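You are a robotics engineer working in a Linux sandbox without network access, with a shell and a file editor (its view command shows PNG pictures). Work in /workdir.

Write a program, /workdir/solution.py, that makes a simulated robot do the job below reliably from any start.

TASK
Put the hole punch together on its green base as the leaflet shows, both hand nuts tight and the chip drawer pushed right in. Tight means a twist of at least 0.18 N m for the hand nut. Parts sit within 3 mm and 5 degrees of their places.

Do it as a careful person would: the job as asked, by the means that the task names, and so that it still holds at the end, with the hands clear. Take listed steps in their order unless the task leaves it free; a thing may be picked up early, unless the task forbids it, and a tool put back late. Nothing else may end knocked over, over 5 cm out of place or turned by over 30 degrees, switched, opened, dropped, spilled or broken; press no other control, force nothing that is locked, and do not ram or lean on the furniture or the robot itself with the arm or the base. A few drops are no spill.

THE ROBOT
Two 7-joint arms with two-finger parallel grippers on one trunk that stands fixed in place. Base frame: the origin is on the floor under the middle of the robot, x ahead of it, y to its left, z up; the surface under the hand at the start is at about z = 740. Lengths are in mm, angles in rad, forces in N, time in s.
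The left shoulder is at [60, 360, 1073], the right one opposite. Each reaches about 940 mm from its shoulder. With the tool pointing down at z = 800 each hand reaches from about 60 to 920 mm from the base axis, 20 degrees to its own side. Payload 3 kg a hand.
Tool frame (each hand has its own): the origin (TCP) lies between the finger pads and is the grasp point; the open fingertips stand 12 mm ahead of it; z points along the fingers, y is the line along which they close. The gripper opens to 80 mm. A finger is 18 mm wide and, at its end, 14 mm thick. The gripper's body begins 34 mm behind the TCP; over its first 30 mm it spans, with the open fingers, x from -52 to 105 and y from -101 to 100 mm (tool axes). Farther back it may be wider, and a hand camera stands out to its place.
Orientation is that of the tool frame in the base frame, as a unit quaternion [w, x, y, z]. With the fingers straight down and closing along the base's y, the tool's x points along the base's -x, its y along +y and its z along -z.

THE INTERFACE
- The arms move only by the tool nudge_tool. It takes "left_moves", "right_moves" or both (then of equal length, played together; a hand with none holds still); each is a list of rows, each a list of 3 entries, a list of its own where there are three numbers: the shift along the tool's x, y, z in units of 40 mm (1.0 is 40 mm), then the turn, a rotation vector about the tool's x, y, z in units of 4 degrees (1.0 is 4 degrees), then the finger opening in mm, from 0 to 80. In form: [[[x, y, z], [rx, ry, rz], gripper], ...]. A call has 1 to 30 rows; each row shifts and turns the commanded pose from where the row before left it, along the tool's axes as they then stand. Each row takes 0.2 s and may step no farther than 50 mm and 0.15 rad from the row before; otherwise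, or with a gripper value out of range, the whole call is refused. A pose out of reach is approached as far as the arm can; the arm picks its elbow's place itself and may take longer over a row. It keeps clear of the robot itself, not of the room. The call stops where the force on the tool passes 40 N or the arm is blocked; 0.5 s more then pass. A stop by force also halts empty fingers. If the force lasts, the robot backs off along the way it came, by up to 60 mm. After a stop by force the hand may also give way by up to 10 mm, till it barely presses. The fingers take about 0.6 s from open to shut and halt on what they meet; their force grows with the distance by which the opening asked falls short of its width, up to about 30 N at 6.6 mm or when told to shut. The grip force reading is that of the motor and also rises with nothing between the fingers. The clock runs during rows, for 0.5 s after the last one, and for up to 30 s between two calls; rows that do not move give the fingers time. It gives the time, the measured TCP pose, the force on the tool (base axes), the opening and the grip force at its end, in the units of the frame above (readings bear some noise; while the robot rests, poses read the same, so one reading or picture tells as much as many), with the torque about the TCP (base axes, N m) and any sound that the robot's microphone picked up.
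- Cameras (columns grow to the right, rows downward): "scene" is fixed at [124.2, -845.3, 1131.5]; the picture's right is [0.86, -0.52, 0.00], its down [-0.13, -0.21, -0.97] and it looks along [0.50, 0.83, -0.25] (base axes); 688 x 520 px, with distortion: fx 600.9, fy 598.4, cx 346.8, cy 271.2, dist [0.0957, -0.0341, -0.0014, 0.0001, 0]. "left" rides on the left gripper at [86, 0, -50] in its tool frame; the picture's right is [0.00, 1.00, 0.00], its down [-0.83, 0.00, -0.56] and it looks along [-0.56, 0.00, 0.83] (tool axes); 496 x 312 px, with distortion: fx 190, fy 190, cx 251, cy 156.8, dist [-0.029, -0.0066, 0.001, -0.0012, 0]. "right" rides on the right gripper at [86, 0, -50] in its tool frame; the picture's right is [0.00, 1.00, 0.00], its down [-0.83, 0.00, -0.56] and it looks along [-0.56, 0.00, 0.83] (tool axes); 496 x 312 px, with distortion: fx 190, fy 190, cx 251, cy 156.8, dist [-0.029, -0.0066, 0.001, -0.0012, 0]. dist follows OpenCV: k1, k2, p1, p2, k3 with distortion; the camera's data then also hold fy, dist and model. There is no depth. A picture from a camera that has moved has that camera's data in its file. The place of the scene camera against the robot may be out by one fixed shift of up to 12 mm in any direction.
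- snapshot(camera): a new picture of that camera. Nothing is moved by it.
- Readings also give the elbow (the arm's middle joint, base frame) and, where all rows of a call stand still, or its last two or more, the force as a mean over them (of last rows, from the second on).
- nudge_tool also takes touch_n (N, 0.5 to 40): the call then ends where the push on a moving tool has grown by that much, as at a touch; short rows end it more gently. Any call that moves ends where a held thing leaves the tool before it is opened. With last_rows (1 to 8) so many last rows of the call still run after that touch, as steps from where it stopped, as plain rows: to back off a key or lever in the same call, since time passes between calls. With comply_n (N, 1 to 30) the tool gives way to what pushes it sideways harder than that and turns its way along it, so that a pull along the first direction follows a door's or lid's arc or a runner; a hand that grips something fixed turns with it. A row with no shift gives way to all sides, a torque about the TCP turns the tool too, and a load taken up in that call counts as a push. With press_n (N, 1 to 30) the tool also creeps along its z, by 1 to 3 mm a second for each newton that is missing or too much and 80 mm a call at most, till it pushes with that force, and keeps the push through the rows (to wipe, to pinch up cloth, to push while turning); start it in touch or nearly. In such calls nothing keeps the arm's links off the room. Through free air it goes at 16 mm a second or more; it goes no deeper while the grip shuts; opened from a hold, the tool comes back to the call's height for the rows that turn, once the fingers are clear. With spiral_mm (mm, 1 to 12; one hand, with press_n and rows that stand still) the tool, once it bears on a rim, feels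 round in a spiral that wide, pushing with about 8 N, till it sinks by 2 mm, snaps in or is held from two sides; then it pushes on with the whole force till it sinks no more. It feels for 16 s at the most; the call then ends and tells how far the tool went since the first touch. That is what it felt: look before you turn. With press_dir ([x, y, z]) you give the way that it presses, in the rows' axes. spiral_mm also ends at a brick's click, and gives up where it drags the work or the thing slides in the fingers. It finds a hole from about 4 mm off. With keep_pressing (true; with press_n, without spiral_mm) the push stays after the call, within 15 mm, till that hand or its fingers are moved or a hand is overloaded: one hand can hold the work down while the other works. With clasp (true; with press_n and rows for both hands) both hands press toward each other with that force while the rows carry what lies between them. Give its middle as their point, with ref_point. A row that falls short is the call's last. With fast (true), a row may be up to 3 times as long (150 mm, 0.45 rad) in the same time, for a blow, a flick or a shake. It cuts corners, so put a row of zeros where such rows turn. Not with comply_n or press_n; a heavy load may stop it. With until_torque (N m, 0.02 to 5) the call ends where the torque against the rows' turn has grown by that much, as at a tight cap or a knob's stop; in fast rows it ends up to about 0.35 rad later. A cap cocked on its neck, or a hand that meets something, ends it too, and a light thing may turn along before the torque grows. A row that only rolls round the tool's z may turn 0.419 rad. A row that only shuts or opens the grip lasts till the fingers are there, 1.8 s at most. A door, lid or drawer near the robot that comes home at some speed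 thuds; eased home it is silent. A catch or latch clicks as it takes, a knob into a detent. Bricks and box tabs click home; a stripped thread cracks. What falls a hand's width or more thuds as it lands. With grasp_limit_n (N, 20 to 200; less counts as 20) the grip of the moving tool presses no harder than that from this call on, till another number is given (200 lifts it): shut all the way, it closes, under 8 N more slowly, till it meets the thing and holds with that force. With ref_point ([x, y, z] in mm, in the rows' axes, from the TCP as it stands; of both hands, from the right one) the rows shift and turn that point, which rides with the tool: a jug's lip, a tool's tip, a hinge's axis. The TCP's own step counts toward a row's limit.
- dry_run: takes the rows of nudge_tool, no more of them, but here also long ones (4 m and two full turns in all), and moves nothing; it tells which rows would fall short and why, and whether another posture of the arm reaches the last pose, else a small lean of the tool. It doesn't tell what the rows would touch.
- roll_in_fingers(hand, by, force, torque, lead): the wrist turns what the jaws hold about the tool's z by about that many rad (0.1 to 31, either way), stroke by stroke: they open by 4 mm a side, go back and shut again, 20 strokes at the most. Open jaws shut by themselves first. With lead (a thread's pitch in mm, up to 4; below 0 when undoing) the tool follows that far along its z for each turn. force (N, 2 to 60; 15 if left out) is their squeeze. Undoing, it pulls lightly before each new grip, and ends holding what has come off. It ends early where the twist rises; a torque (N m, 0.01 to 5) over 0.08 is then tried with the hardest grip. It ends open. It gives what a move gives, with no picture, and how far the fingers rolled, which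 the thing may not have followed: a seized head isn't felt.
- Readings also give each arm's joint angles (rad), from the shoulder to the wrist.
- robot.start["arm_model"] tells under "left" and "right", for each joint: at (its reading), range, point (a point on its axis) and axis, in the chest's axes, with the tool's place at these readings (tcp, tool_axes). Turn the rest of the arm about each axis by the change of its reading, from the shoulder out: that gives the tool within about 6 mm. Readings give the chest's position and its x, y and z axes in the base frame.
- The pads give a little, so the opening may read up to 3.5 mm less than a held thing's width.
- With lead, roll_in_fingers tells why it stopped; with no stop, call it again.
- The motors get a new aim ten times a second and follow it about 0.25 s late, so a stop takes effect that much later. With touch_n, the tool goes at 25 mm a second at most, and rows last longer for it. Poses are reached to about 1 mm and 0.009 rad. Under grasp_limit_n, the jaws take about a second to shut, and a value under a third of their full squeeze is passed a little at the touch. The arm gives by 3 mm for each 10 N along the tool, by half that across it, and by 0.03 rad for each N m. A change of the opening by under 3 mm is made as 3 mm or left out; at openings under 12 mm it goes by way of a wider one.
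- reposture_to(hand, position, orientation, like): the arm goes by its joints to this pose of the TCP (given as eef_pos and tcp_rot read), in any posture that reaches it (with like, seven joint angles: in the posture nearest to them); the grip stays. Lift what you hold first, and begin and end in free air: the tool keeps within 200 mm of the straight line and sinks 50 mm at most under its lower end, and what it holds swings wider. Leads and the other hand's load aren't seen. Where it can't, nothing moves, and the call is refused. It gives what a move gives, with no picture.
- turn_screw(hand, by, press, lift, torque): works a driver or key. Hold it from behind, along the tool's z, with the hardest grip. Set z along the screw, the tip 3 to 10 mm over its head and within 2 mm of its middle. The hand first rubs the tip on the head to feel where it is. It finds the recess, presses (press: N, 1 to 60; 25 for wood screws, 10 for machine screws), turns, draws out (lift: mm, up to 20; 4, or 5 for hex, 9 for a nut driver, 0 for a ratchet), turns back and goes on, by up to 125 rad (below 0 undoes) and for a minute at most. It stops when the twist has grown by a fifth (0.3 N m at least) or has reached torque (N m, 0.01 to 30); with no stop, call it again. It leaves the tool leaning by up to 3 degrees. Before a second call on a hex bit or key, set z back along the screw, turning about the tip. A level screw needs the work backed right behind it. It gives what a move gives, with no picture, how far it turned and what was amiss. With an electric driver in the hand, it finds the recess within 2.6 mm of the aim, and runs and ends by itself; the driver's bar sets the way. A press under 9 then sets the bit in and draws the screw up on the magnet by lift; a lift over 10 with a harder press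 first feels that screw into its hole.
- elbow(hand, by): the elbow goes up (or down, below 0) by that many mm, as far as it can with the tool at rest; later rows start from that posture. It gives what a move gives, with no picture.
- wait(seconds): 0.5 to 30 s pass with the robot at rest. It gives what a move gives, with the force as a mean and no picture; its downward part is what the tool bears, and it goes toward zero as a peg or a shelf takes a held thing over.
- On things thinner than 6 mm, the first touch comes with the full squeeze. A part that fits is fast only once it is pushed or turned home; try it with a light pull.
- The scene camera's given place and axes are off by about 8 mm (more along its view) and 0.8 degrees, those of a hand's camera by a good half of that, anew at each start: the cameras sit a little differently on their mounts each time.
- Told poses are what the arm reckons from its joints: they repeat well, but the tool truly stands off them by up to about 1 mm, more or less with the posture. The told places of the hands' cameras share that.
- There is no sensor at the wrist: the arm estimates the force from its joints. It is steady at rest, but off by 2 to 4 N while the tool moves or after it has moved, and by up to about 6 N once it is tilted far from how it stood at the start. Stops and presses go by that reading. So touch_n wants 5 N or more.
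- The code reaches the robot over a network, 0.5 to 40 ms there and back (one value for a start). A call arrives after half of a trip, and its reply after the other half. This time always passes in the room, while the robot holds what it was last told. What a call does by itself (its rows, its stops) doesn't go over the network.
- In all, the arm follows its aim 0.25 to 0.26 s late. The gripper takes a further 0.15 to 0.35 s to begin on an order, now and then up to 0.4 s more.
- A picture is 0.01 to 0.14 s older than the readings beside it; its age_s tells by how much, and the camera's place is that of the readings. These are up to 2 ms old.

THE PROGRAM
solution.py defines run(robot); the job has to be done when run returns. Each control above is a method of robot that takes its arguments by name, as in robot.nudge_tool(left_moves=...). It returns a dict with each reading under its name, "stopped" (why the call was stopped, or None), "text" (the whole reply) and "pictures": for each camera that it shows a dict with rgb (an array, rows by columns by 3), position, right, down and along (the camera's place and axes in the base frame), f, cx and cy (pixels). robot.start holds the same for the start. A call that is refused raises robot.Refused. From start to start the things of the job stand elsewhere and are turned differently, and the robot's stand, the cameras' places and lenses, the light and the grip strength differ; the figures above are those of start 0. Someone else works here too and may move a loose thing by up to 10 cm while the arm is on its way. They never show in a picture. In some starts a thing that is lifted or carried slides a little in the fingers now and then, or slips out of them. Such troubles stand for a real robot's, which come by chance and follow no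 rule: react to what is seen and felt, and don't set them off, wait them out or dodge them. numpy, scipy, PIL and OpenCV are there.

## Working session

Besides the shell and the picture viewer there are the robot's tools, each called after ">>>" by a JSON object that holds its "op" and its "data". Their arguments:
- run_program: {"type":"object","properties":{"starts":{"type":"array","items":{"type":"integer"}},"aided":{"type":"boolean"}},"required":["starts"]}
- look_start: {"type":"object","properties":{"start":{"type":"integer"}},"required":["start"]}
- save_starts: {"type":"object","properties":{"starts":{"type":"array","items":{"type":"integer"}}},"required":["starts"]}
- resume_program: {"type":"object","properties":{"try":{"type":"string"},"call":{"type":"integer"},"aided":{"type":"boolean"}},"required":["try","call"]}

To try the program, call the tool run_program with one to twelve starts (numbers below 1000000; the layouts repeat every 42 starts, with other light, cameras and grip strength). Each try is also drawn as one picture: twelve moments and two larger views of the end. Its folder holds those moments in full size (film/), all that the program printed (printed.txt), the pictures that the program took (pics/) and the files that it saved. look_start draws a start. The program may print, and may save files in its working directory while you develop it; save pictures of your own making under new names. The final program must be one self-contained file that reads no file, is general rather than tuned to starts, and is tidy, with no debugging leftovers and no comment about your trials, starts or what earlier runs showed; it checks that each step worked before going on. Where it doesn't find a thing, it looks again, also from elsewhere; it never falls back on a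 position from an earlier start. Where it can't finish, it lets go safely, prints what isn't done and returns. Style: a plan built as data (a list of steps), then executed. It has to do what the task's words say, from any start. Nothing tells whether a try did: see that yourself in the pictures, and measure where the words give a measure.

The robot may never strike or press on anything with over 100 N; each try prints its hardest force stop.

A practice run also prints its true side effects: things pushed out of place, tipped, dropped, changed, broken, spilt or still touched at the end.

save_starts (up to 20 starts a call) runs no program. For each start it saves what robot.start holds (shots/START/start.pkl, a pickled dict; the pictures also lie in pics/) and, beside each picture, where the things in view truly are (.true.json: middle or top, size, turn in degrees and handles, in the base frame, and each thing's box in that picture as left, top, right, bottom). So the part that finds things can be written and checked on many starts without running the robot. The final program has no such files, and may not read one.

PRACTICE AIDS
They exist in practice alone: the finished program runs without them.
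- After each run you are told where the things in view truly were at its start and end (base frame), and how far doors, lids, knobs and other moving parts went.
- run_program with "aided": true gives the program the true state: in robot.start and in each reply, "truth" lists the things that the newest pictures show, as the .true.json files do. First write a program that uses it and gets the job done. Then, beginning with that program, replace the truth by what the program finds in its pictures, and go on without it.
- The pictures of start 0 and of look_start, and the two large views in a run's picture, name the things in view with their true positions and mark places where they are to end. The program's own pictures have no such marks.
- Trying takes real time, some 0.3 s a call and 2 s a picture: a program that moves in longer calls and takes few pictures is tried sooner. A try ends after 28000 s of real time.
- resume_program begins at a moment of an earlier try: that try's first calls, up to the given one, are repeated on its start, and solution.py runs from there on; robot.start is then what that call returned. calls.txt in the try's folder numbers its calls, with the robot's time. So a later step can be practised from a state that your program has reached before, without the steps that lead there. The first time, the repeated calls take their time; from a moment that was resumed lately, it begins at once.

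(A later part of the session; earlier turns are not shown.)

```bash
cd /workdir && cat src/80_job.py; cat build.sh rec.py
```

```text
# ---------------------------------------------------------------- the work

HOVER = 42.0
TOUCH = 8.0
STANDOFF = 4.0
THREAD_PITCH = 1.25
FREE_QUARTER_TURNS = 22
TIGHT_TORQUE = 0.35


class Job(Scout):
    """Carries out the steps of the plan."""

    def sight(self, thing, way):
        """Brings the hand over a thing. Gives the thing as it lies now, or None if it isn't about there."""
        hand, sure, self.just_seen = way.take.hand, thing in self.just_seen, []
        hand.opening = way.take.opening
        if not self.travel(hand, shift(z=HOVER) @ way.take.tool, way.take.joints):
            hand.misses.append(way.take.tool)
            return None
        views = [hand.look()]
        seen = self.refit(way.thing, views, self.without(thing))
        if seen and np.linalg.norm(seen.middle - thing.middle) < 5:
            return squared(seen)
        return way.thing if sure or self.shown(thing, views) < 0.3 else None

    def take(self, thing, way):
        """Grips a thing, which becomes the hand's load if that works."""
        hand, hold, seen = way.take.hand, way.hold, self.sight(thing, way)
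        if not seen:
            return self.look_around(thing.middle)
        tool = seen.pose @ hold.tool
        if distance(tool, way.take.tool) > 1 and not stances([hand], shift(z=0.5) @ tool[None], hold.width, Relief(self.without(thing))):
            note("  no longer clear")  #D
            return self.replace(thing, seen)
        hand.follow([shift(z=24) @ tool] * 2)
        hand.follow([shift(z=height) @ tool for height in (22, 15, 8, 3, 0, 0)], touch_n=TOUCH)
        note("  at grip", hand.pose[:3, 3] - tool[:3, 3], hand.stopped[:20])  #D
        if distance(hand.pose, tool) < 2.5:
            slip = apply(inverse(tool), hand.pose[:3, 3]) * [1, 0, 1]
            hand.grip(0)
            note("  width", hand.width, hand.force)  #D
            if hold.width - 5 < hand.width < hold.width + 4 or hold.use == "lift" and hand.width > 2:
                hand.load = Thing(thing.kind, shift(*-slip) @ inverse(hold.tool))
                return self.replace(thing, None)
            hand.grip(way.take.opening)
        hand.misses.append(tool)
        hand.rise(HOVER)
        return self.look_around(thing.middle)

    def in_hand(self, load, view):
        """The load as the view shows it between the fingers. How far off it is, a small one shows poorly."""
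        now = Thing(load.kind, view.tool @ load.pose)
        others, grip = neighbours(now, self.things), view.tool @ shift(z=6)
        ray = placed(swing(Z, now.middle - view.camera[:3, 3]), grip[:3, 3])
        seen = likelier(fit(now, [view], others, (1.2, 1.2, 0.2, 0.3, 0.3, 1.5), (6, 3, 2), ray),
                        fit(now, [view], others, (2, 0.5, 2, 1, 5, 1), (12, 8, 5, 3, 2), grip))
        note("  in hand %.2f" % seen.support, (inverse(view.tool) @ seen.pose)[:3, 3] - load.pose[:3, 3], turn_vector(inverse(view.tool) @ seen.pose @ inverse(load.pose)))  #D
        return Thing(load.kind, inverse(view.tool) @ seen.pose) if seen.support > LEAST_SUPPORT else load

    def correction(self, kind, view, point, *blockers):
        """How the part of the punch that the view shows near a point stands off its known place."""
        known = next(thing for thing in (self.base, *self.seated) if thing.kind is kind)
        others = neighbours(known, self.things) + list(blockers)
        seen = fit(known, [view], others, (0.8, 0.8, 0.4, 0.1, 0.1, 0.3), (4, 2), shift(*point))
        note("  correction %.2f" % seen.support, apply(seen.pose @ inverse(known.pose), point) - point)  #D
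        return seen.pose @ inverse(known.pose) if seen.support > LEAST_SUPPORT else np.eye(4)

    def line_up(self, hand, goal, step):
        """Brings the load to the goal by sight."""
        load, kind = hand.load, hand.load.kind
        lead = Z * 2 * kind.middle[2] * (goal[2, 2] < 0)
        marks = np.array([lead] if kind.round or not kind.holes else [hole.pose[:3, 3] for hole in kind.holes])
        for attempt in range(6):
            if not hand.load:
                break
            view = hand.look()
            if attempt < 2:
                hand.load = self.in_hand(load, view)
                aim = self.correction(step.on, view, apply(goal, lead), Thing(kind, view.tool @ hand.load.pose)) @ goal
            now = hand.pose @ hand.load.pose
            if kind.round:
                aim = placed(swing(now[:3, 2], aim[:3, 2]) @ now, aim[:3, 3])
            errors = apply(aim, marks) - apply(now, marks)
            note("  off", errors[np.linalg.norm(errors, axis=1).argmax()], "%.1f" % angle_between(now[:3, 2], aim[:3, 2]))  #D
            if np.hypot(*errors.T[:2]).max() < step.play * (1 + attempt / 6) and np.abs(errors[:, 2]).max() < 1 \
                    and angle_between(now[:3, 2], aim[:3, 2]) < 2.5:
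                break
            hand.ease(aim @ inverse(hand.load.pose))

    def push_in(self, hand, step, depth):
        """Pushes the load straight in, and feels for the hole if it stops on its rim; tells whether it got in."""
        inward, start, rim = self.base.pose[:3, :3] @ step.way, hand.pose, STANDOFF + step.rim
        hand.follow([shift(*inward * way_in) @ start for way_in in (2, 4, 6, *np.arange(depth, 6.5, -4)[::-1], depth)], touch_n=TOUCH)
        gone = (hand.pose[:3, 3] - start[:3, 3]) @ inward
        note("  insert", "%.1f of %.1f" % (gone, depth), hand.pose[:3, 3] - start[:3, 3], hand.force, hand.stopped[30:90])  #D
        if hand.load and abs(gone - rim) < 2.3 and inward[2]:
            sank = hand.feel_in(inward)
            gone = (hand.pose[:3, 3] - start[:3, 3]) @ inward
            note("  feel", "%.1f" % gone, hand.pose[:3, 3] - start[:3, 3], hand.force, hand.stopped[30:90])  #D
        else:
            sank = True
        if sank and gone > max(rim + 2.3, 0.8 * depth):
            return True
        hand.slide(shift(*-inward * gone) @ hand.pose, 5)
        return False

    def insert(self, hand, way):
        """Brings the load into its seat; tells whether it got in."""
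        step = FITTING[way.thing.kind]
        depth = step.mouth + STANDOFF - (way.give.tool[2, 3] - (way.goal @ way.hold.tool)[2, 3])
        before = shift(*self.base.pose[:3, :3] @ step.way * -(step.mouth + STANDOFF)) @ way.goal
        if not self.travel(hand, before @ inverse(hand.load.pose), way.give.joints):
            return False
        for _ in range(step.tries):
            if hand.load:
                self.line_up(hand, before, step)
            if hand.load: truth(hand, step.kind, hand.pose @ hand.load.pose, way.goal)  #D
            if hand.load and self.push_in(hand, step, depth):
                return True
        return False

    def drag(self, hand, way):
        hand.rise(2)
        hand.slide(shift(*(way.goal - way.thing.pose)[:3, 3]) @ hand.pose, 8, touch_n=2 * TOUCH)
        return hand.rise(-2)

    def put_down(self, hand, stance):
        arrived = self.travel(hand, shift(z=22) @ stance.tool, stance.joints)
        if arrived:
            hand.follow([shift(z=height) @ stance.tool for height in (15, 8, 3, 0, 0)], touch_n=TOUCH)
        return arrived

    def move(self, thing, way, fits):
        """Takes a thing to its seat or to another place, and sees where it ends."""
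        note("MOVE", thing.kind.name, "fit" if fits else way.hold.use, way.take.hand.side, thing.middle, "->", way.goal[:3, 3], "w", way.hold.width, way.take.opening, way.give.opening, "cost %.0f %.0f %.0f" % (way.hold.cost, way.take.cost, way.give.cost))  #D
        hand = way.take.hand
        self.take(thing, way)
        if not hand.load:
            return
        if way.hold.use == "drag":
            done = self.drag(hand, way)
        else:
            done = hand.rise(HOVER) and hand.load and (self.insert(hand, way) if fits else self.put_down(hand, way.give))
        if not hand.load:
            hand.rise(HOVER)
            self.look_around(hand.pose[:3, 3])
        elif done:
            self.let_go(hand, way.give.opening, way.goal if fits else None)
        else:
            hand.misses.append(way.give.tool)
            self.get_rid_of(hand)
            if fits:
                self.row_stands()

    def get_rid_of(self, hand):
        """Puts the load down in a free place, from where it can be taken afresh."""
        note("get rid")  #D
        relief, kind, hold = Relief(self.things), hand.load.kind, Hold(inverse(hand.load.pose), hand.width, 0, "lift")
        hand.rise(15)
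        for tilt, first in itertools.product(kind.lies[:2], (0, 60, 120)):
            places = free_places(kind, tilt, self.base, relief)[first:first + 60]
            stance = len(places) and stances([hand], letting_go(places, kind, hold), hold.width, relief).get(hand)
            if not hand.load or stance and self.put_down(hand, stance):
                break
        if hand.load:
            self.let_go(hand, min(hold.width + 14, 80), None)
        else:
            self.look_around(hand.pose[:3, 3])

    def let_go(self, hand, opening, seat):
        """Opens, draws back and looks where the load has ended."""
        left, hand.load = Thing(hand.load.kind, hand.pose @ hand.load.pose), None
        hand.grip(opening)
        hand.rise(HOVER)
        views = [hand.look()]
        if seat is not None and self.sits(left.kind, seat, views, self.things):
            self.enter_seated(None, left.kind, seat)
        elif seat is not None:
            self.things.append(Thing(left.kind, seat))
            self.look_around(left.middle, FRONT + AROUND)
        elif seen := self.refit(left, views, self.things, (4, 4, 3, 4, 4, 8)):
            self.things.append(seen)
        else:
            self.things.append(left)
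            self.look_around(left.middle)
        truth(hand, left.kind, self.things[-1].pose, None)  #D

    def fit(self, step):
        """Fills the step's seats, after any earlier seats that have come free again."""
        for _ in range(6 + 4 * len(step.seats)):
            for kind in kinds_before(step.kind):
                if self.free_seats(FITTING[kind]):
                    self.fit(FITTING[kind])
            dump_state(self, self.number)  #D
            if not self.free_seats(step):
                if step.kind not in (SPRING, PIN) or self.row_stands():
                    return
                continue
            if all(map(self.doubted, self.loose(step.kind))):
                self.look_for(step.kind)
            choice = self.free_seats(step) and self.loose(step.kind) and self.next_move(step)
            if choice:
                self.move(*choice)
            elif not self.loose(step.kind) and self.free_seats(step):
                raise Unfinished(f"a {step.kind.name} was not found")
            elif self.free_seats(step):
                raise Unfinished(f"a {step.kind.name} lies where it can't be taken")
        raise Unfinished(f"a {step.kind.name} would not go in")

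    def make_room(self, _step):
        for kind in (NUT, SPRING, PIN, BAR, DRAWER):
            for _ in range(2 * STOCK[kind]):
                choice = next(((part, way) for part in self.loose(kind) if (way := self.early_move(part))), None)
                if choice is None:
                    break
                self.move(*choice, fits=False)

    def tighten(self, step):
        for seat in self.seats(step):
            nut = min((thing for thing in self.seated if thing.kind is NUT), key=lambda nut: distance(nut.pose, seat))
            if not any(self.screw_down(nut, seat) for _ in range(2)):
                raise Unfinished("a hand nut would not go tight")
            self.enter_seated(nut, NUT, seat)

    def screw_down(self, nut, seat):
        """Turns a nut by quarter turns across the row, where the fingers clear the posts; tells whether it is tight."""
        strokes = np.array([[seat @ shift(z=19) @ spin(Z, middle + side) @ DOWN for side in (45, 30, 0, -45)] for middle in (0, 180)])
        options = []
        for hand, stroke in itertools.product(self.hands, strokes):
            joints, slack = hand.arm.postures(stroke)
            merit = slack.min().clip(max=0.45) - np.linalg.norm(hand.arm.shoulder - seat[:3, 3]) / 2000
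            options.append((merit - (np.ptp(joints[:, 6]) > 2), hand, stroke, joints))
        _, hand, stroke, joints = max(options, key=lambda option: option[0])
        hand.opening = 42.0
        if not self.travel(hand, shift(z=30) @ stroke[2], joints[2]):
            return False
        wide, narrow, across, _ = self.correction(BASE, hand.look(), seat[:3, 3]) @ stroke
        hand.slide(across, 8, touch_n=2 * TOUCH)
        for _ in range(FREE_QUARTER_TURNS):
            hand.roll_to(wide)
            hand.follow([wide, *(wide @ spin(Z, angle) for angle in range(0, 91, 15))], [hand.opening] + [0] * 7)
            note("  stroke", hand.width, hand.force, hand.torque[2], hand.stopped[:40])  #D
        held = 0
        for _ in range(16):
            hand.roll_to(narrow)
            hand.follow([narrow] * 2)
            held = held + 1 if hand.twist(65, TIGHT_TORQUE, THREAD_PITCH) else 0
            note("  twist", held, "%.0f" % wrapped(heading(narrow) - heading(hand.pose)), hand.stopped[:60])  #D
            if held == 2:
                break
        hand.roll_to(across)
        hand.rise(HOVER)
        down = held == 2 and self.sits(NUT, seat, [hand.look()], self.without(nut), 0.04)
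        return down or held == 2 and self.sits(NUT, seat, self.look_from(hand, seat[:3, 3], AROUND), self.without(nut), 0.04)

    def push_home(self, step):
        """Pushes on the end of the drawer's handle with shut fingers, harder if the drawer stays short."""
        seat = self.seats(step)[0]
        drawer = next(thing for thing in self.seated if thing.kind is DRAWER)
        inward = seat[:3, 1]
        ends = np.array([seat @ shift(0, -58, 15) @ spin(X, 10) @ spin(Z, yaw) @ DOWN for yaw in (90, 270)])
        options = stances(self.hands, ends, 2, Relief(self.without(drawer)))
        hand = min(options, key=lambda hand: options[hand].cost, default=self.nearest_hand(seat[:3, 3]))
        end = options[hand].tool if options else ends[0]
        note("push", options and options[hand].cost)  #D
        for force in (15, 25, 38):
            hand.opening = 0.0
            if self.travel(hand, shift(*-inward * 42) @ end):
                hand.slide(shift(*inward * force / 3) @ end, 4, touch_n=force)
            short = (end[:3, 3] - hand.pose[:3, 3]) @ inward
            note("  pushed", short, hand.force, hand.stopped[:30])  #D
            hand.slide(shift(*-inward * 30) @ hand.pose, 15)
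            hand.opening = 80.0
            hand.rise(HOVER)
            seen = fit(Thing(DRAWER, seat), [hand.look()], self.without(drawer), (2, 2, 0.5, 0.3, 0.3, 1))
            note("  drawer", seen.support, seen.pose[:3, 3] - seat[:3, 3])  #D
            truth(hand, DRAWER, seat, seat)  #D
            if short < 1.5 and seen.support > LEAST_SUPPORT and distance(seen.pose, seat) < 2.5:
                return self.enter_seated(drawer, DRAWER, seat)
        raise Unfinished("the chip drawer stays short of its place")

    def stand_clear(self):
        for hand in self.hands:
            if hand.load:
                self.get_rid_of(hand)
            self.park(hand)


def run(robot):
    job = Job([Hand(robot, side) for side in SIDES])
    first = load_state(job)  #D
    for number, step in enumerate(PLAN):
        if number < first: continue  #D
        job.number = number  #D
        try:
            dump_state(job, number)  #D
            note("STEP", step.words)  #D
            getattr(job, step.action)(step)
        except (Unfinished, robot.Refused) as trouble:
            note("UNFINISHED", trouble)  #D
            print(f"Not done, because {trouble}:", "; ".join(step.words for step in PLAN[number:]))
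            break
    job.stand_clear()
cd /workdir
if [ "$1" = final ]; then cat src/*.py | grep -v '  #D$' > solution.py; else cat src/*.py rec.py > solution.py; fi
if [ -f "$1" ]; then echo "_STATE='$(base64 -w0 $1)'" >> solution.py; fi
if [ -f "$2" ]; then cat $2 >> solution.py; fi
python -c "import ast;ast.parse(open('/workdir/solution.py').read())"; wc -l solution.py


import pickle as _pk, time as _tm, traceback as _tb
np.set_printoptions(precision=1,suppress=True,linewidth=200,legacy='1.25')
_NF=[]; _R=[]
def note(*a):
    if not _NF: _NF.append(open('notes.txt','w'))
    print('%d'%(len(_R[0].log)-1) if _R else '',*a,file=_NF[0],flush=True)
_NAMES={'spacer':'brass spacer','spring':'return spring','pin':'punch pin'}
def truth(hand,kind,pose,goal):
    if not _R: return
    T=[t for n,k,r in _R[0].log[-2:] for t in r.get('truth',[]) if t['name']==_NAMES.get(kind.name,kind.name)]
    m=apply(pose,kind.middle)
    if T:
        t=min(T[::-1],key=lambda t:np.linalg.norm(t['centre']-m)); note('  TRUE',t['centre'],'est',m,'yaw',t['yaw'],'tilt',t['tilt'])
class _Rec:
    def __init__(s,r): s.r=r; s.start=r.start; s.Refused=r.Refused; s.log=[('start',{},s._pack(r.start))]; s.t=_tm.time()
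    def _pack(s,r):
        r=dict(r)
        if 'pictures' in r: r['pictures']={c:{**p,'rgb':cv2.imencode('.png',p['rgb'])[1]} for c,p in r['pictures'].items()}
        return r
    def __getattr__(s,n):
        def f(**k):
            t=_tm.time()
            try: r=getattr(s.r,n)(**k)
            except s.Refused as e: note('REFUSED',n,str(e)[:200]); s.log.append((n,k,{'refused':str(e)})); raise
            s.log.append((n,k,{**s._pack(r),'real':_tm.time()-t}))
            x=[l for l in r['text'].split('\n') if 'sound' in l or 'hear' in l]
            if x: note('SOUND',*x)
            return r
        return f
_J=[]
_init=Job.__init__
def _jinit(s,*a): _init(s,*a); _J.append(s)
Job.__init__=_jinit
_run=run
def run(robot):
    r=_Rec(robot); _R.append(r)
    try: _run(r)
    except Exception: note(_tb.format_exc()); print('CRASH')
    finally:
        _pk.dump(r.log,open('log.pkl','wb'))
        if _J: _pk.dump({h.side:(h.offset,h.mount,h.table_tint) for h in _J[0].hands},open('cal.pkl','wb'))
        note('END real %.0f s, in calls %.0f s'%(_tm.time()-r.t,sum(l[2].get('real',0) for l in r.log)))
_KINDS={k.name:k for k in STOCK}; _KINDS['base']=BASE
def dump_state(job,number):
    st=dict(number=number,cal={h.side:(h.offset,h.mount,h.table_tint,h.opening) for h in job.hands},
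      things=[(t.kind.name,t.pose,t in job.seated,None if t.kind.name in _KINDS else [(s.pose,s.half,s.round,s.colour) for s in t.kind.solids]) for t in job.things])
    _pk.dump(st,open('state_%d.pkl'%(len(_R[0].log)-1),'wb'))
def load_state(job):
    if '_STATE' not in globals(): return 0
    import base64; st=_pk.loads(base64.b64decode(_STATE))
    for h in job.hands:
        h.offset,h.mount,h.table_tint,h.opening=st['cal'][h.side]; h.read(h.robot.start)
    for n,p,seated,so in st['things']:
        t=Thing(_KINDS.get(n) or Kind(n,[Solid(*s) for s in so],pitch=30),p); job.things.append(t)
        if seated: job.seated.append(t)
        if n=='base': job.base=t
    return st['number']
_hinit=Hand.__init__
def _h2(s,robot,side):
    if side not in robot.start['pictures']: robot.start['pictures'][side]=robot.r.snapshot(camera=side)['pictures'][side]
    _hinit(s,robot,side)
Hand.__init__=_h2
```

```bash
cd /workdir && ls runs | tail -30; cat nt.sh look.py; cat x2.py x3.py; cat bias.py
```

```text
024_start4236
024_start4237
024_start4238
024_start4239
024_start4240
024_start4241
025_start0
025_start22
026_start22
027_start22
028_start1
028_start11
028_start14
028_start17
028_start22
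028_start5
029_start14
030_start14
031_start0
031_start1
031_start10
031_start2
031_start27
031_start29
031_start41
031_start5
031_start6
031_start7
031_start8
031_start9
# nt.sh RUN from to [grep -v pattern]
awk -v a=$2 -v b=$3 '$1>=a && $1<=b' runs/$1/notes.txt | grep -vE "stroke|reposture${4:+|$4}" | sed 's/array//g; s/  */ /g' | cut -c1-150
import sys,os,dev,numpy as np,cv2
if os.path.exists('v/a.png'): os.remove('v/a.png')
ims=[]
for a in sys.argv[1:]:
    if a in 'zf': mode=a; continue
    if '_' in a: L=dev.readlog('runs/'+a); continue
    i=int(a)
    while L[i][0]!='snapshot': i-=1
    n,k,r=L[i]; p=r['pictures'][k['camera']]['rgb']
    if mode=='z': p=cv2.resize(p[90:230,181:321],None,fx=2.5,fy=2.5,interpolation=cv2.INTER_CUBIC)
    else: p=p.copy()
    cv2.putText(p,str(i),(4,16),0,.6,(255,0,255),2); ims.append(p)
dev.tile(ims,4 if mode=='z' else 3,'v/a.png')
def _run(robot):
    job=Job([Hand(robot,s) for s in SIDES]); load_state(job)
    hand=job.hands[0]
    seat=min(job.seats(PLAN[6]),key=lambda s:distance(s,hand.pose))
    strokes = np.array([[seat @ shift(z=19) @ spin(Z, middle + side) @ DOWN for side in (45, 0, -45)] for middle in (0, 180)])
    stroke=min(strokes,key=lambda s:abs(wrapped(heading(s[2])-heading(hand.pose))))
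    def yaw():
        p=hand.pose; r=robot.snapshot(camera='left'); t=min([t for t in r['truth'] if t['name']=='hand nut'],key=lambda t:np.linalg.norm(t['centre']-seat[:3,3])); return t['yaw'],t['centre'],{k:v for k,v in t.items() if k not in('name','centre','yaw','box','size')}
    print(yaw())
    for i in range(5):
        hand.opening=42.
        job.roll_back(hand,stroke[0]); hand.follow([stroke[0]]*2)
        h0=heading(hand.pose)
        r=robot.roll_in_fingers(hand='left',by=1.3,force=40,torque=0.3,lead=1.25); hand.read(r)
        print(i,'turned',round(wrapped(h0-heading(hand.pose))),hand.width,hand.torque,hand.pose[:3,3]-stroke[0][:3,3],r['stopped'],'|',[l for l in r['text'].split('\n') if not l.startswith(('left_','right_','chest'))],yaw())
    for i in range(3):
        hand.opening=42.
        job.roll_back(hand,stroke[0]); hand.follow([stroke[0]]*2); a=hand.torque[2]
        hand.grip(0); hand.read(robot.wait(seconds=.5)); out=[a,hand.torque[2]]
        for k in range(8):
            hand.follow([hand.pose@spin(Z,3)]); hand.read(robot.wait(seconds=.5)); out.append(hand.torque[2])
        h=heading(hand.pose); y=yaw()
        hand.grip(42.); hand.read(robot.wait(seconds=.5)); 
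        print(np.round(out,2).tolist(),'open',hand.torque[2],'sprang',round(wrapped(h-heading(hand.pose)),1),y)
        out=[]
        for k in range(3):
            hand.follow([hand.pose@spin(Z,3)]); hand.read(robot.wait(seconds=.5)); out.append(hand.torque[2])
        print('  free',out)
def _run(robot):
    job=Job([Hand(robot,s) for s in SIDES]); load_state(job)
    hand=job.hands[0]; hand.opening=0.
    def show(tag):
        r=robot.snapshot(camera='left'); c=np.array([570,-17,815])
        T=[min([t for t in r['truth'] if t['name']==n],key=lambda t:np.linalg.norm(t['centre']-c-[0,0,z])) for n,z in (('punch pin',10),('return spring',-9))]
        print(tag,'| hand',hand.pose[:3,3]-start[:3,3],hand.force,'pin',T[0]['centre'],T[0]['tilt'],'spring',T[1]['centre'],T[1]['tilt'],str(hand.stopped)[-130:-90] if hand.stopped else None)
    hand.look(); start=hand.pose
    print(start.round(2))
    for off in [(0,0),(0,1.6),(0,3.2),(0,4.2),(1.5,1.6),(-2,1.6),(0,-1)]:
        s=shift(*off)@start
        hand.follow([shift(z=3)@s,s,s]); show('start %s'%(off,))
        ok=hand.follow([shift(z=-d)@s for d in (2,4,6,13,18,23,28,33,33)],touch_n=8); show('  down %s'%ok)
        if not ok:
            hand.follow([hand.pose],press_n=6,spiral_mm=3,press_dir=(-Z@hand.pose[:3,:3]).tolist()); print(hand.stopped); show('  spiral')
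        hand.slide(placed(hand.pose,[*hand.pose[:2,3],start[2,3]+3]),5)
import sys,glob,re,pickle,numpy as np
from scipy.spatial.transform import Rotation
np.set_printoptions(precision=2,suppress=True,linewidth=200)
def vec(s): return np.array(s.replace(',',' ').split(),float)
rows={}
for d in sorted(g for p in sys.argv[2:] for g in glob.glob('runs/'+p+'_*')):
    try: L=pickle.load(open(d+'/log.pkl','rb'))
    except Exception: continue
    N=[l for l in open(d+'/notes.txt') if l[0].isdigit()]
    for l,k in zip(N,N[1:]):
        n=int(l.split()[0])
        if 'MOVE' in l: cur=l; side='left' if ' left ' in l else 'right'; first=None
        if 'in hand' in l: ih=vec(re.findall(r'\[(.*?)\]',l)[0]); sup=float(l.split()[3])
        if 'correction' in l: co=vec(re.findall(r'\[(.*?)\]',l)[0])
        if ' off ' in l: off=vec(re.findall(r'\[(.*?)\]',l)[0])
        if 'TRUE' in l and 'insert' in k and 'MOVE '+sys.argv[1] in cur:
            t,e=map(vec,re.findall(r'\[(.*?)\]',l)[:2])
            r=next(x[2] for x in L[n::-1] if side+'_tcp_rot' in x[2]); w,x,y,z=r[side+'_tcp_rot']; R=Rotation.from_quat([x,y,z,w]).as_matrix()
            s=R[:,1]*[1,1,0]; s/=np.linalg.norm(s); a=R[:,0]*[1,1,0]; a/=np.linalg.norm(a)
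            B=np.array([a,s,[0,0,1]]); pitch=np.degrees(np.arccos(-R[2,2]))
            row=np.r_[B@(t-e),B@co,B@off,ih,pitch,float(k.split()[2]),float(l.split()[-1])]
            rows.setdefault(pitch>20,[]).append(row)
            print(d[5:],n,side[0],'T-e',row[:3].round(1),'corr',row[3:6].round(1),'off',row[6:9].round(1),'hand',ih,'p%.0f'%pitch,'->',k.split()[2],'t',l.split()[-1])
for k,v in rows.items():
    v=np.array(v); v=v[np.abs(v[:,0])<3]; print(k,len(v),'\n median',np.median(v,axis=0),'\n mean',v.mean(0),'\n sd',v.std(0))
    for i in (0,1): print('  axis',i,'sd T-e',v[:,i].std().round(2),'sd T-e+corr',(v[:,i]+v[:,3+i]).std().round(2),'half',(v[:,i]+v[:,3+i]/2).std().round(2))
```

```bash
cd /workdir && for r in runs/031_start9 runs/031_start29 runs/031_start6 runs/031_start10 runs/031_start2; do echo == $r; sed -n '/STEP start the chip/,$p' $r/notes.txt | cut -c1-170 | head -45; done
```

```text
== runs/031_start9
545 STEP start the chip drawer in its slot
545 MOVE chip drawer fit right [ 662.4 -350.5  748. ] -> [628.4  49.6 741. ] w 24 36.0 36.0 cost 0 0 1
547 travel True  [ 382.   483.2 1076.9] [ 380.  480. 1080.]
549   refit chip drawer 0.42 [ 662.1 -349.6  748. ] [-0.2  0.9  0. ] tilt 0
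551   at grip [ 0.1  0.1 -0. ] 
552   width 23.7 [ 0.3 -1.3 -0.3]
555   in hand 0.64 [-0.1  0.6  0.1] [ 0.2 -0.2 -0.4]
555   correction 0.67 [ 0.7 -0.5 -0.2]
555   off [ 0.3 -0.7  0.9] 0.6
555   TRUE [584.0, 50.0, 748.0] est [585.2  49.9 747.9] yaw -90.0 tilt 0
556   insert 3.6 of 44.0 [ 3.6  0.4 -0.1] [-0.1 -0.8  0.4]  the force on the tool changed by as much as was asked; the 
558   in hand 0.66 [-0.1 -0.3 -0. ] [-0.2 -0.2  0.1]
558   correction 0.58 [ 0.6  0.  -0.2]
558   off [-0.2 -0.2  0.9] 0.7
558   TRUE [584.0, 50.0, 748.0] est [585.6  49.8 747.8] yaw -90.0 tilt 0
559   insert 3.3 of 44.0 [ 3.3 -0.1  0.3] [ 1.8 -0.3  0. ]  the force on the tool changed by as much as was asked; the 
560 get rid
566   refit chip drawer 0.48 [479.9  25.  748. ] [-0.1  0.5  0.1] tilt 0
566   TRUE [479.0, 25.0, 748.0] est [479.9  25.  748. ] yaw -121.0 tilt 0
571   sits spring 0.48 [670.4  32.6 806. ] [ 0. -1.  0.] tilt 0
571   sits spring 0.39 [670.4  65.6 806. ] [-0. -0. -0.] tilt 0
571   sits spring 0.42 [669.5   1.3 806. ] [-0.9 -0.3 -0. ] tilt 0
571   sits spring 0.47 [670.7  97.2 806. ] [ 0.4 -0.4  0. ] tilt 0
571   sits pin 0.00 [670.4  65.5 803.4] [-0.  -0.2 -0.3] tilt 0
571   sits pin 0.00 [670.3  33.3 803.5] [-0.  -0.4 -0.2] tilt 0
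571   sits pin 0.00 [670.5   1.6 804.1] [ 0.1 -0.1  0.5] tilt 0
571   sits pin 0.00 [670.3  97.2 802.8] [-0.  -0.4 -0.9] tilt 0
577   sits pin 0.00 [670.4  65.5 803.4] [-0.  -0.2 -0.3] tilt 0
577   sits pin 0.00 [670.3  33.3 803.5] [-0.  -0.4 -0.2] tilt 0
577   sits pin 0.00 [670.5   1.6 804.1] [ 0.1 -0.1  0.5] tilt 0
577   sits pin 0.00 [670.3  97.2 802.8] [-0.  -0.4 -0.9] tilt 0
577   refit chip drawer 0.32 [478.8  26.7 748. ] [-1.1  1.7 -0. ] tilt 0
577   sits pin 0.00 [670.3  97.2 802.8] [-0.  -0.4 -0.9] tilt 0
577   sits pin 0.00 [670.4  65.5 803.4] [-0.  -0.2 -0.3] tilt 0
577   sits pin 0.00 [670.3  33.3 803.5] [-0.  -0.4 -0.2] tilt 0
577   sits pin 0.00 [670.5   1.6 804.1] [ 0.1 -0.1  0.5] tilt 0
577   found pin 4 (0, 8) (array([854.,  36., 772.]), 0.12) (array([844., -28., 771.]), 0.11) (array([856., 204., 772.]), 0.09) (array([ 852., -102.,  772.]), 0.07)
577   found pin 3 (28, 34, 57) (array([674., -20., 800.]), 0.19) (array([664.,  76., 803.]), 0.18) (array([698.,  61., 804.]), 0.17)
577 UNFINISHED a pin lies where it can't be taken
578 travel True  [ 380.3  482.2 1076.5] [ 380.  480. 1080.]
578 END real 2256 s, in calls 1257 s
== runs/031_start29
453 STEP start the chip drawer in its slot
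453 MOVE chip drawer fit right [ 453.  -444.7  747.8] -> [527.9 -50.7 741. ] w 24 36.0 36.0 cost 0 0 0
457   refit chip drawer 0.34 [ 452.1 -444.6  747.9] [-0.9  0.1  0.2] tilt 0
459   at grip [-0.1 -0.3  0.2] 
460   width 23.4 [ 0.3 -1.6  1. ]
464   in hand 0.74 [-2.7  0.  -0.6] [-0.  -3.   0.3]
464   correction 0.68 [ 0.3 -0.1 -0.4]
464   off [-1.8  0.3  0.5] 2.6
466   in hand 0.69 [-2.6 -0.  -0.6] [-0.  -3.1  0.3]
466   correction 0.62 [ 0.3  0.  -0.3]
466   off [-0.   0.  -0.8] 0.4
466   TRUE [483.0, -50.0, 750.0] est [484.6 -50.6 749.5] yaw -90.0 tilt 2
467   insert 5.1 of 44.0 [5.1 0.9 0.3] [-0.8 -0.5  1.4]  the force on the tool changed by as much as was asked; the 
469   in hand 0.71 [-0.1  0.  -0.3] [ 0.  -0.2  0.1]
469   correction 0.81 [ 0.3 -0.  -0.2]
469   off [ 0.1  0.2 -0.9] 0.4
469   TRUE [483.0, -50.0, 750.0] est [484.5 -50.9 749.7] yaw -90.0 tilt 2
470   insert 5.3 of 44.0 [5.3 0.9 0. ] [-0.3 -1.2  0.9]  the force on the tool changed by as much as was asked; the 
471 get rid
478   refit chip drawer 0.29 [406.2 -74.8 747.9] [ 1.1  0.1 -1. ] tilt 0
478   TRUE [408.0, -73.0, 748.0] est [406.2 -74.8 747.9] yaw 120.0 tilt 0
483   sits spring 0.23 [569.4 -34.5 806. ] [-0.4  0.2  0. ] tilt 0
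483   sits spring 0.22 [569.5 -67.7 806. ] [-0.3 -1.  -0. ] tilt 0
483   sits spring 0.25 [570.2  -3.3 806. ] [ 0.3 -0.6 -0. ] tilt 0
483   sits spring 0.23 [569.6 -98.8 806. ] [-0.3 -0.2 -0. ] tilt 0
483   sits pin 0.00 [570.2 -34.6 804.5] [0.4 0.  0.8] tilt 0
483   sits pin 0.00 [570.3 -66.4 804.6] [0.5 0.3 1. ] tilt 0
483   sits pin 0.00 [570.   -2.9 804.5] [ 0.1 -0.2  0.8] tilt 0
483   sits pin 0.00 [569.9 -99.  804.4] [ 0.  -0.4  0.8] tilt 0
489   sits pin 0.00 [570.2 -34.6 804.5] [0.4 0.  0.8] tilt 0
489   sits pin 0.00 [570.3 -66.4 804.6] [0.5 0.3 1. ] tilt 0
489   sits pin 0.00 [570.   -2.9 804.5] [ 0.1 -0.2  0.8] tilt 0
489   sits pin 0.00 [569.9 -99.  804.4] [ 0.  -0.4  0.8] tilt 0
489   refit chip drawer 0.29 [405.9 -74.6 748. ] [-0.3  0.2  0. ] tilt 0
489   sits pin 0.00 [570.   -2.9 804.5] [ 0.1 -0.2  0.8] tilt 0
489   sits pin 0.00 [570.2 -34.6 804.5] [0.4 0.  0.8] tilt 0
489   sits pin 0.00 [570.3 -66.4 804.6] [0.5 0.3 1. ] tilt 0
489   sits pin 0.01 [569.9 -99.  804.4] [ 0.  -0.4  0.8] tilt 0
489   found pin 4 (0, 8) (array([758., -72., 772.]), 0.1) (array([761., 104., 772.]), 0.07) (array([762.,  60., 772.]), 0.06) (array([ 753., -210.,  772.]), 0.07)
489   found pin 4 (28, 34, 57) (array([600., -18., 801.]), 0.17) (array([564., -24., 802.]), 0.16) (array([ 579., -110.,  802.]), 0.15) (array([580., -76., 803.]), 0.15)
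489 UNFINISHED a pin lies where it can't be taken
489 reposture right [ 0.9  0.5 -0.4  1.9  0.3  0.8  1.7] [-0.4 -0.7  0.   2.7  0.   1.1 -0.4]
492 END real 2068 s, in calls 1051 s
== runs/031_start6
489 STEP start the chip drawer in its slot
489 MOVE chip drawer fit right [ 473.5 -350.   747.9] -> [527.8  50.4 741. ] w 24 36.0 36.0 cost 0 1 0
491 reposture right [-0.7 -0.7  0.3  2.7  0.2  1.2 -0.6] [ 0.1  0.4  0.   2.6 -0.   0.1  1.7]
495   refit chip drawer 0.35 [ 473.6 -351.   748. ] [ 0.1 -1.   0.1] tilt 0
497   at grip [-0.2 -0.1 -0.5] 
498   width 23.2 [-2.8  0.8  2.5]
501   in hand 0.64 [-0.1  0.4  0.2] [ 0.2 -0.   0. ]
501   correction 0.75 [ 0.6 -0.1 -0.4]
501   off [1.2 0.1 0.4] 0.3
503   in hand 0.61 [-0.2 -0.2  0.1] [-0.2 -0.1  0.1]
503   correction 0.81 [ 0.8  0.1 -0.2]
503   off [-0.2 -0.5 -0.5] 0.5
503   TRUE [485.0, 50.0, 749.0] est [485.3  50.9 749.3] yaw -90.0 tilt 0
504   insert 44.7 of 44.0 [44.7 -0.2  0.5] [-1.  -1.1 -0.9] 
507   sits chip drawer 0.36 [528.3  50.5 750.2] [-0.1  0.2  1.2] tilt 3
507   TRUE [528.0, 50.0, 750.0] est [528.3  50.4 749. ] yaw -90.0 tilt 2
507 STEP push the chip drawer right in
507 push 0.050598508669735184
509   pushed -0.5093567798651798 [-12.5   1.8   0.8] 
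512   drawer 0.5606116074012413 [-0.7  0.1 -0.1]
512   TRUE [558.0, 50.0, 750.0] est [558.3  50.4 750. ] yaw -90.0 tilt 0
513 END real 1986 s, in calls 1041 s
== runs/031_start10
482 STEP start the chip drawer in its slot
482 MOVE chip drawer fit right [ 475.8 -331.9  747.8] -> [527.3  50.8 741. ] w 24 36.0 36.0 cost 0 1 0
486   refit chip drawer 0.45 [ 475.9 -330.8  748. ] [0.1 1.  0.2] tilt 0
488   at grip [-0.5  0.3  0.4] 
489   width 23.4 [1.1 1.7 1.3]
492   in hand 0.64 [ 0.   0.1 -0. ] [ 0.1 -0.3  0.1]
492   correction 0.72 [ 0.5  0.2 -0.2]
492   off [ 1.4 -0.2  1.1] 0.1
494   in hand 0.67 [ 0.   0.1 -0. ] [ 0.1 -0.3  0.1]
494   correction 0.76 [ 0.7 -0.1 -0.4]
494   off [ 0.2  0.6 -0.7] 0.1
494   TRUE [484.0, 49.0, 750.0] est [484.4  50.1 749.3] yaw -91.0 tilt 0
495   insert 45.1 of 44.0 [45.1  0.7  0.1] [0.6 1.4 1.1] 
498   sits chip drawer 0.35 [527.7  50.7 750.1] [-0.1 -0.1  1.1] tilt 2
498   TRUE [529.0, 50.0, 750.0] est [527.8  50.8 749. ] yaw -90.0 tilt 2
498 STEP push the chip drawer right in
498 push 0.04955210242139468
500   pushed -0.6983301082725832 [-7.5  2.2  0.5] 
503   drawer 0.5351409265571226 [-1.  -0.2 -0.2]
503   TRUE [558.0, 50.0, 750.0] est [557.8  50.8 750. ] yaw -90.0 tilt 0
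503 reposture right [ 1.1  0.5 -0.3  2.2 -0.   0.3  0.9] [-0.4 -0.7  0.   2.7  0.   1.1 -0.4]
506 END real 2021 s, in calls 1068 s
== runs/031_start2
501 STEP start the chip drawer in its slot
501 MOVE chip drawer fit right [ 753.1 -451.4  747.9] -> [627.7  -0.6 741. ] w 24 36.0 36.0 cost 0 2 0
501 reposture right [ 0.9  0.7 -0.5  1.5  0.4  1.   0.3] [-0.1  0.9  0.   1.5 -0.   0.7  1.8]
505   refit chip drawer 0.35 [ 752.5 -450.6  748. ] [-0.6  0.8  0.2] tilt 0
507   at grip [ 0.1 -0.3  0.4] 
508   width 23.2 [-1.6 -1.2  0.7]
510 travel True  [549.6   0.6 755.2] [546.9  -0.6 755.9]
511   in hand 0.59 [ 0.1 -0.4  0.2] [-0.3 -0.2  0.5]
511   correction 0.70 [ 0.2  0.3 -0.3]
511   off [-1.9  0.4  1.1] 0.1
513   in hand 0.59 [ 0.1 -0.4  0.2] [-0.3 -0.1  0.5]
513   correction 0.71 [ 0.3  0.2 -0.2]
513   off [ 0.2 -0.1  0.2] 0.2
513   TRUE [583.0, 0.0, 749.0] est [584.3  -0.2 748.5] yaw -90.0 tilt 0
514   insert 44.5 of 44.0 [44.5  1.4  0.7] [-1.3 -1.2  2.8] 
517   sits chip drawer 0.39 [626.7   0.3 750.5] [-1.5  0.9  1.5] tilt 3
517   TRUE [627.0, 1.0, 750.0] est [628.2  -0.6 749. ] yaw -90.0 tilt 2
517 STEP push the chip drawer right in
517 push 0.03832153680931009
518 reposture left [-0.6 -0.7  0.2  2.7  0.2  1.1 -0.5] [ 0.7  0.7 -0.1  2.  -0.1  0.3  0.8]
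522   pushed -1.0042208262973655 [-7.8  0.4  3.2] 
525   drawer 0.5746056235779591 [-0.3  0.7 -0.2]
525   TRUE [658.0, 1.0, 750.0] est [658.2  -0.6 750. ] yaw -90.0 tilt 0
526 END real 2025 s, in calls 1077 s
```

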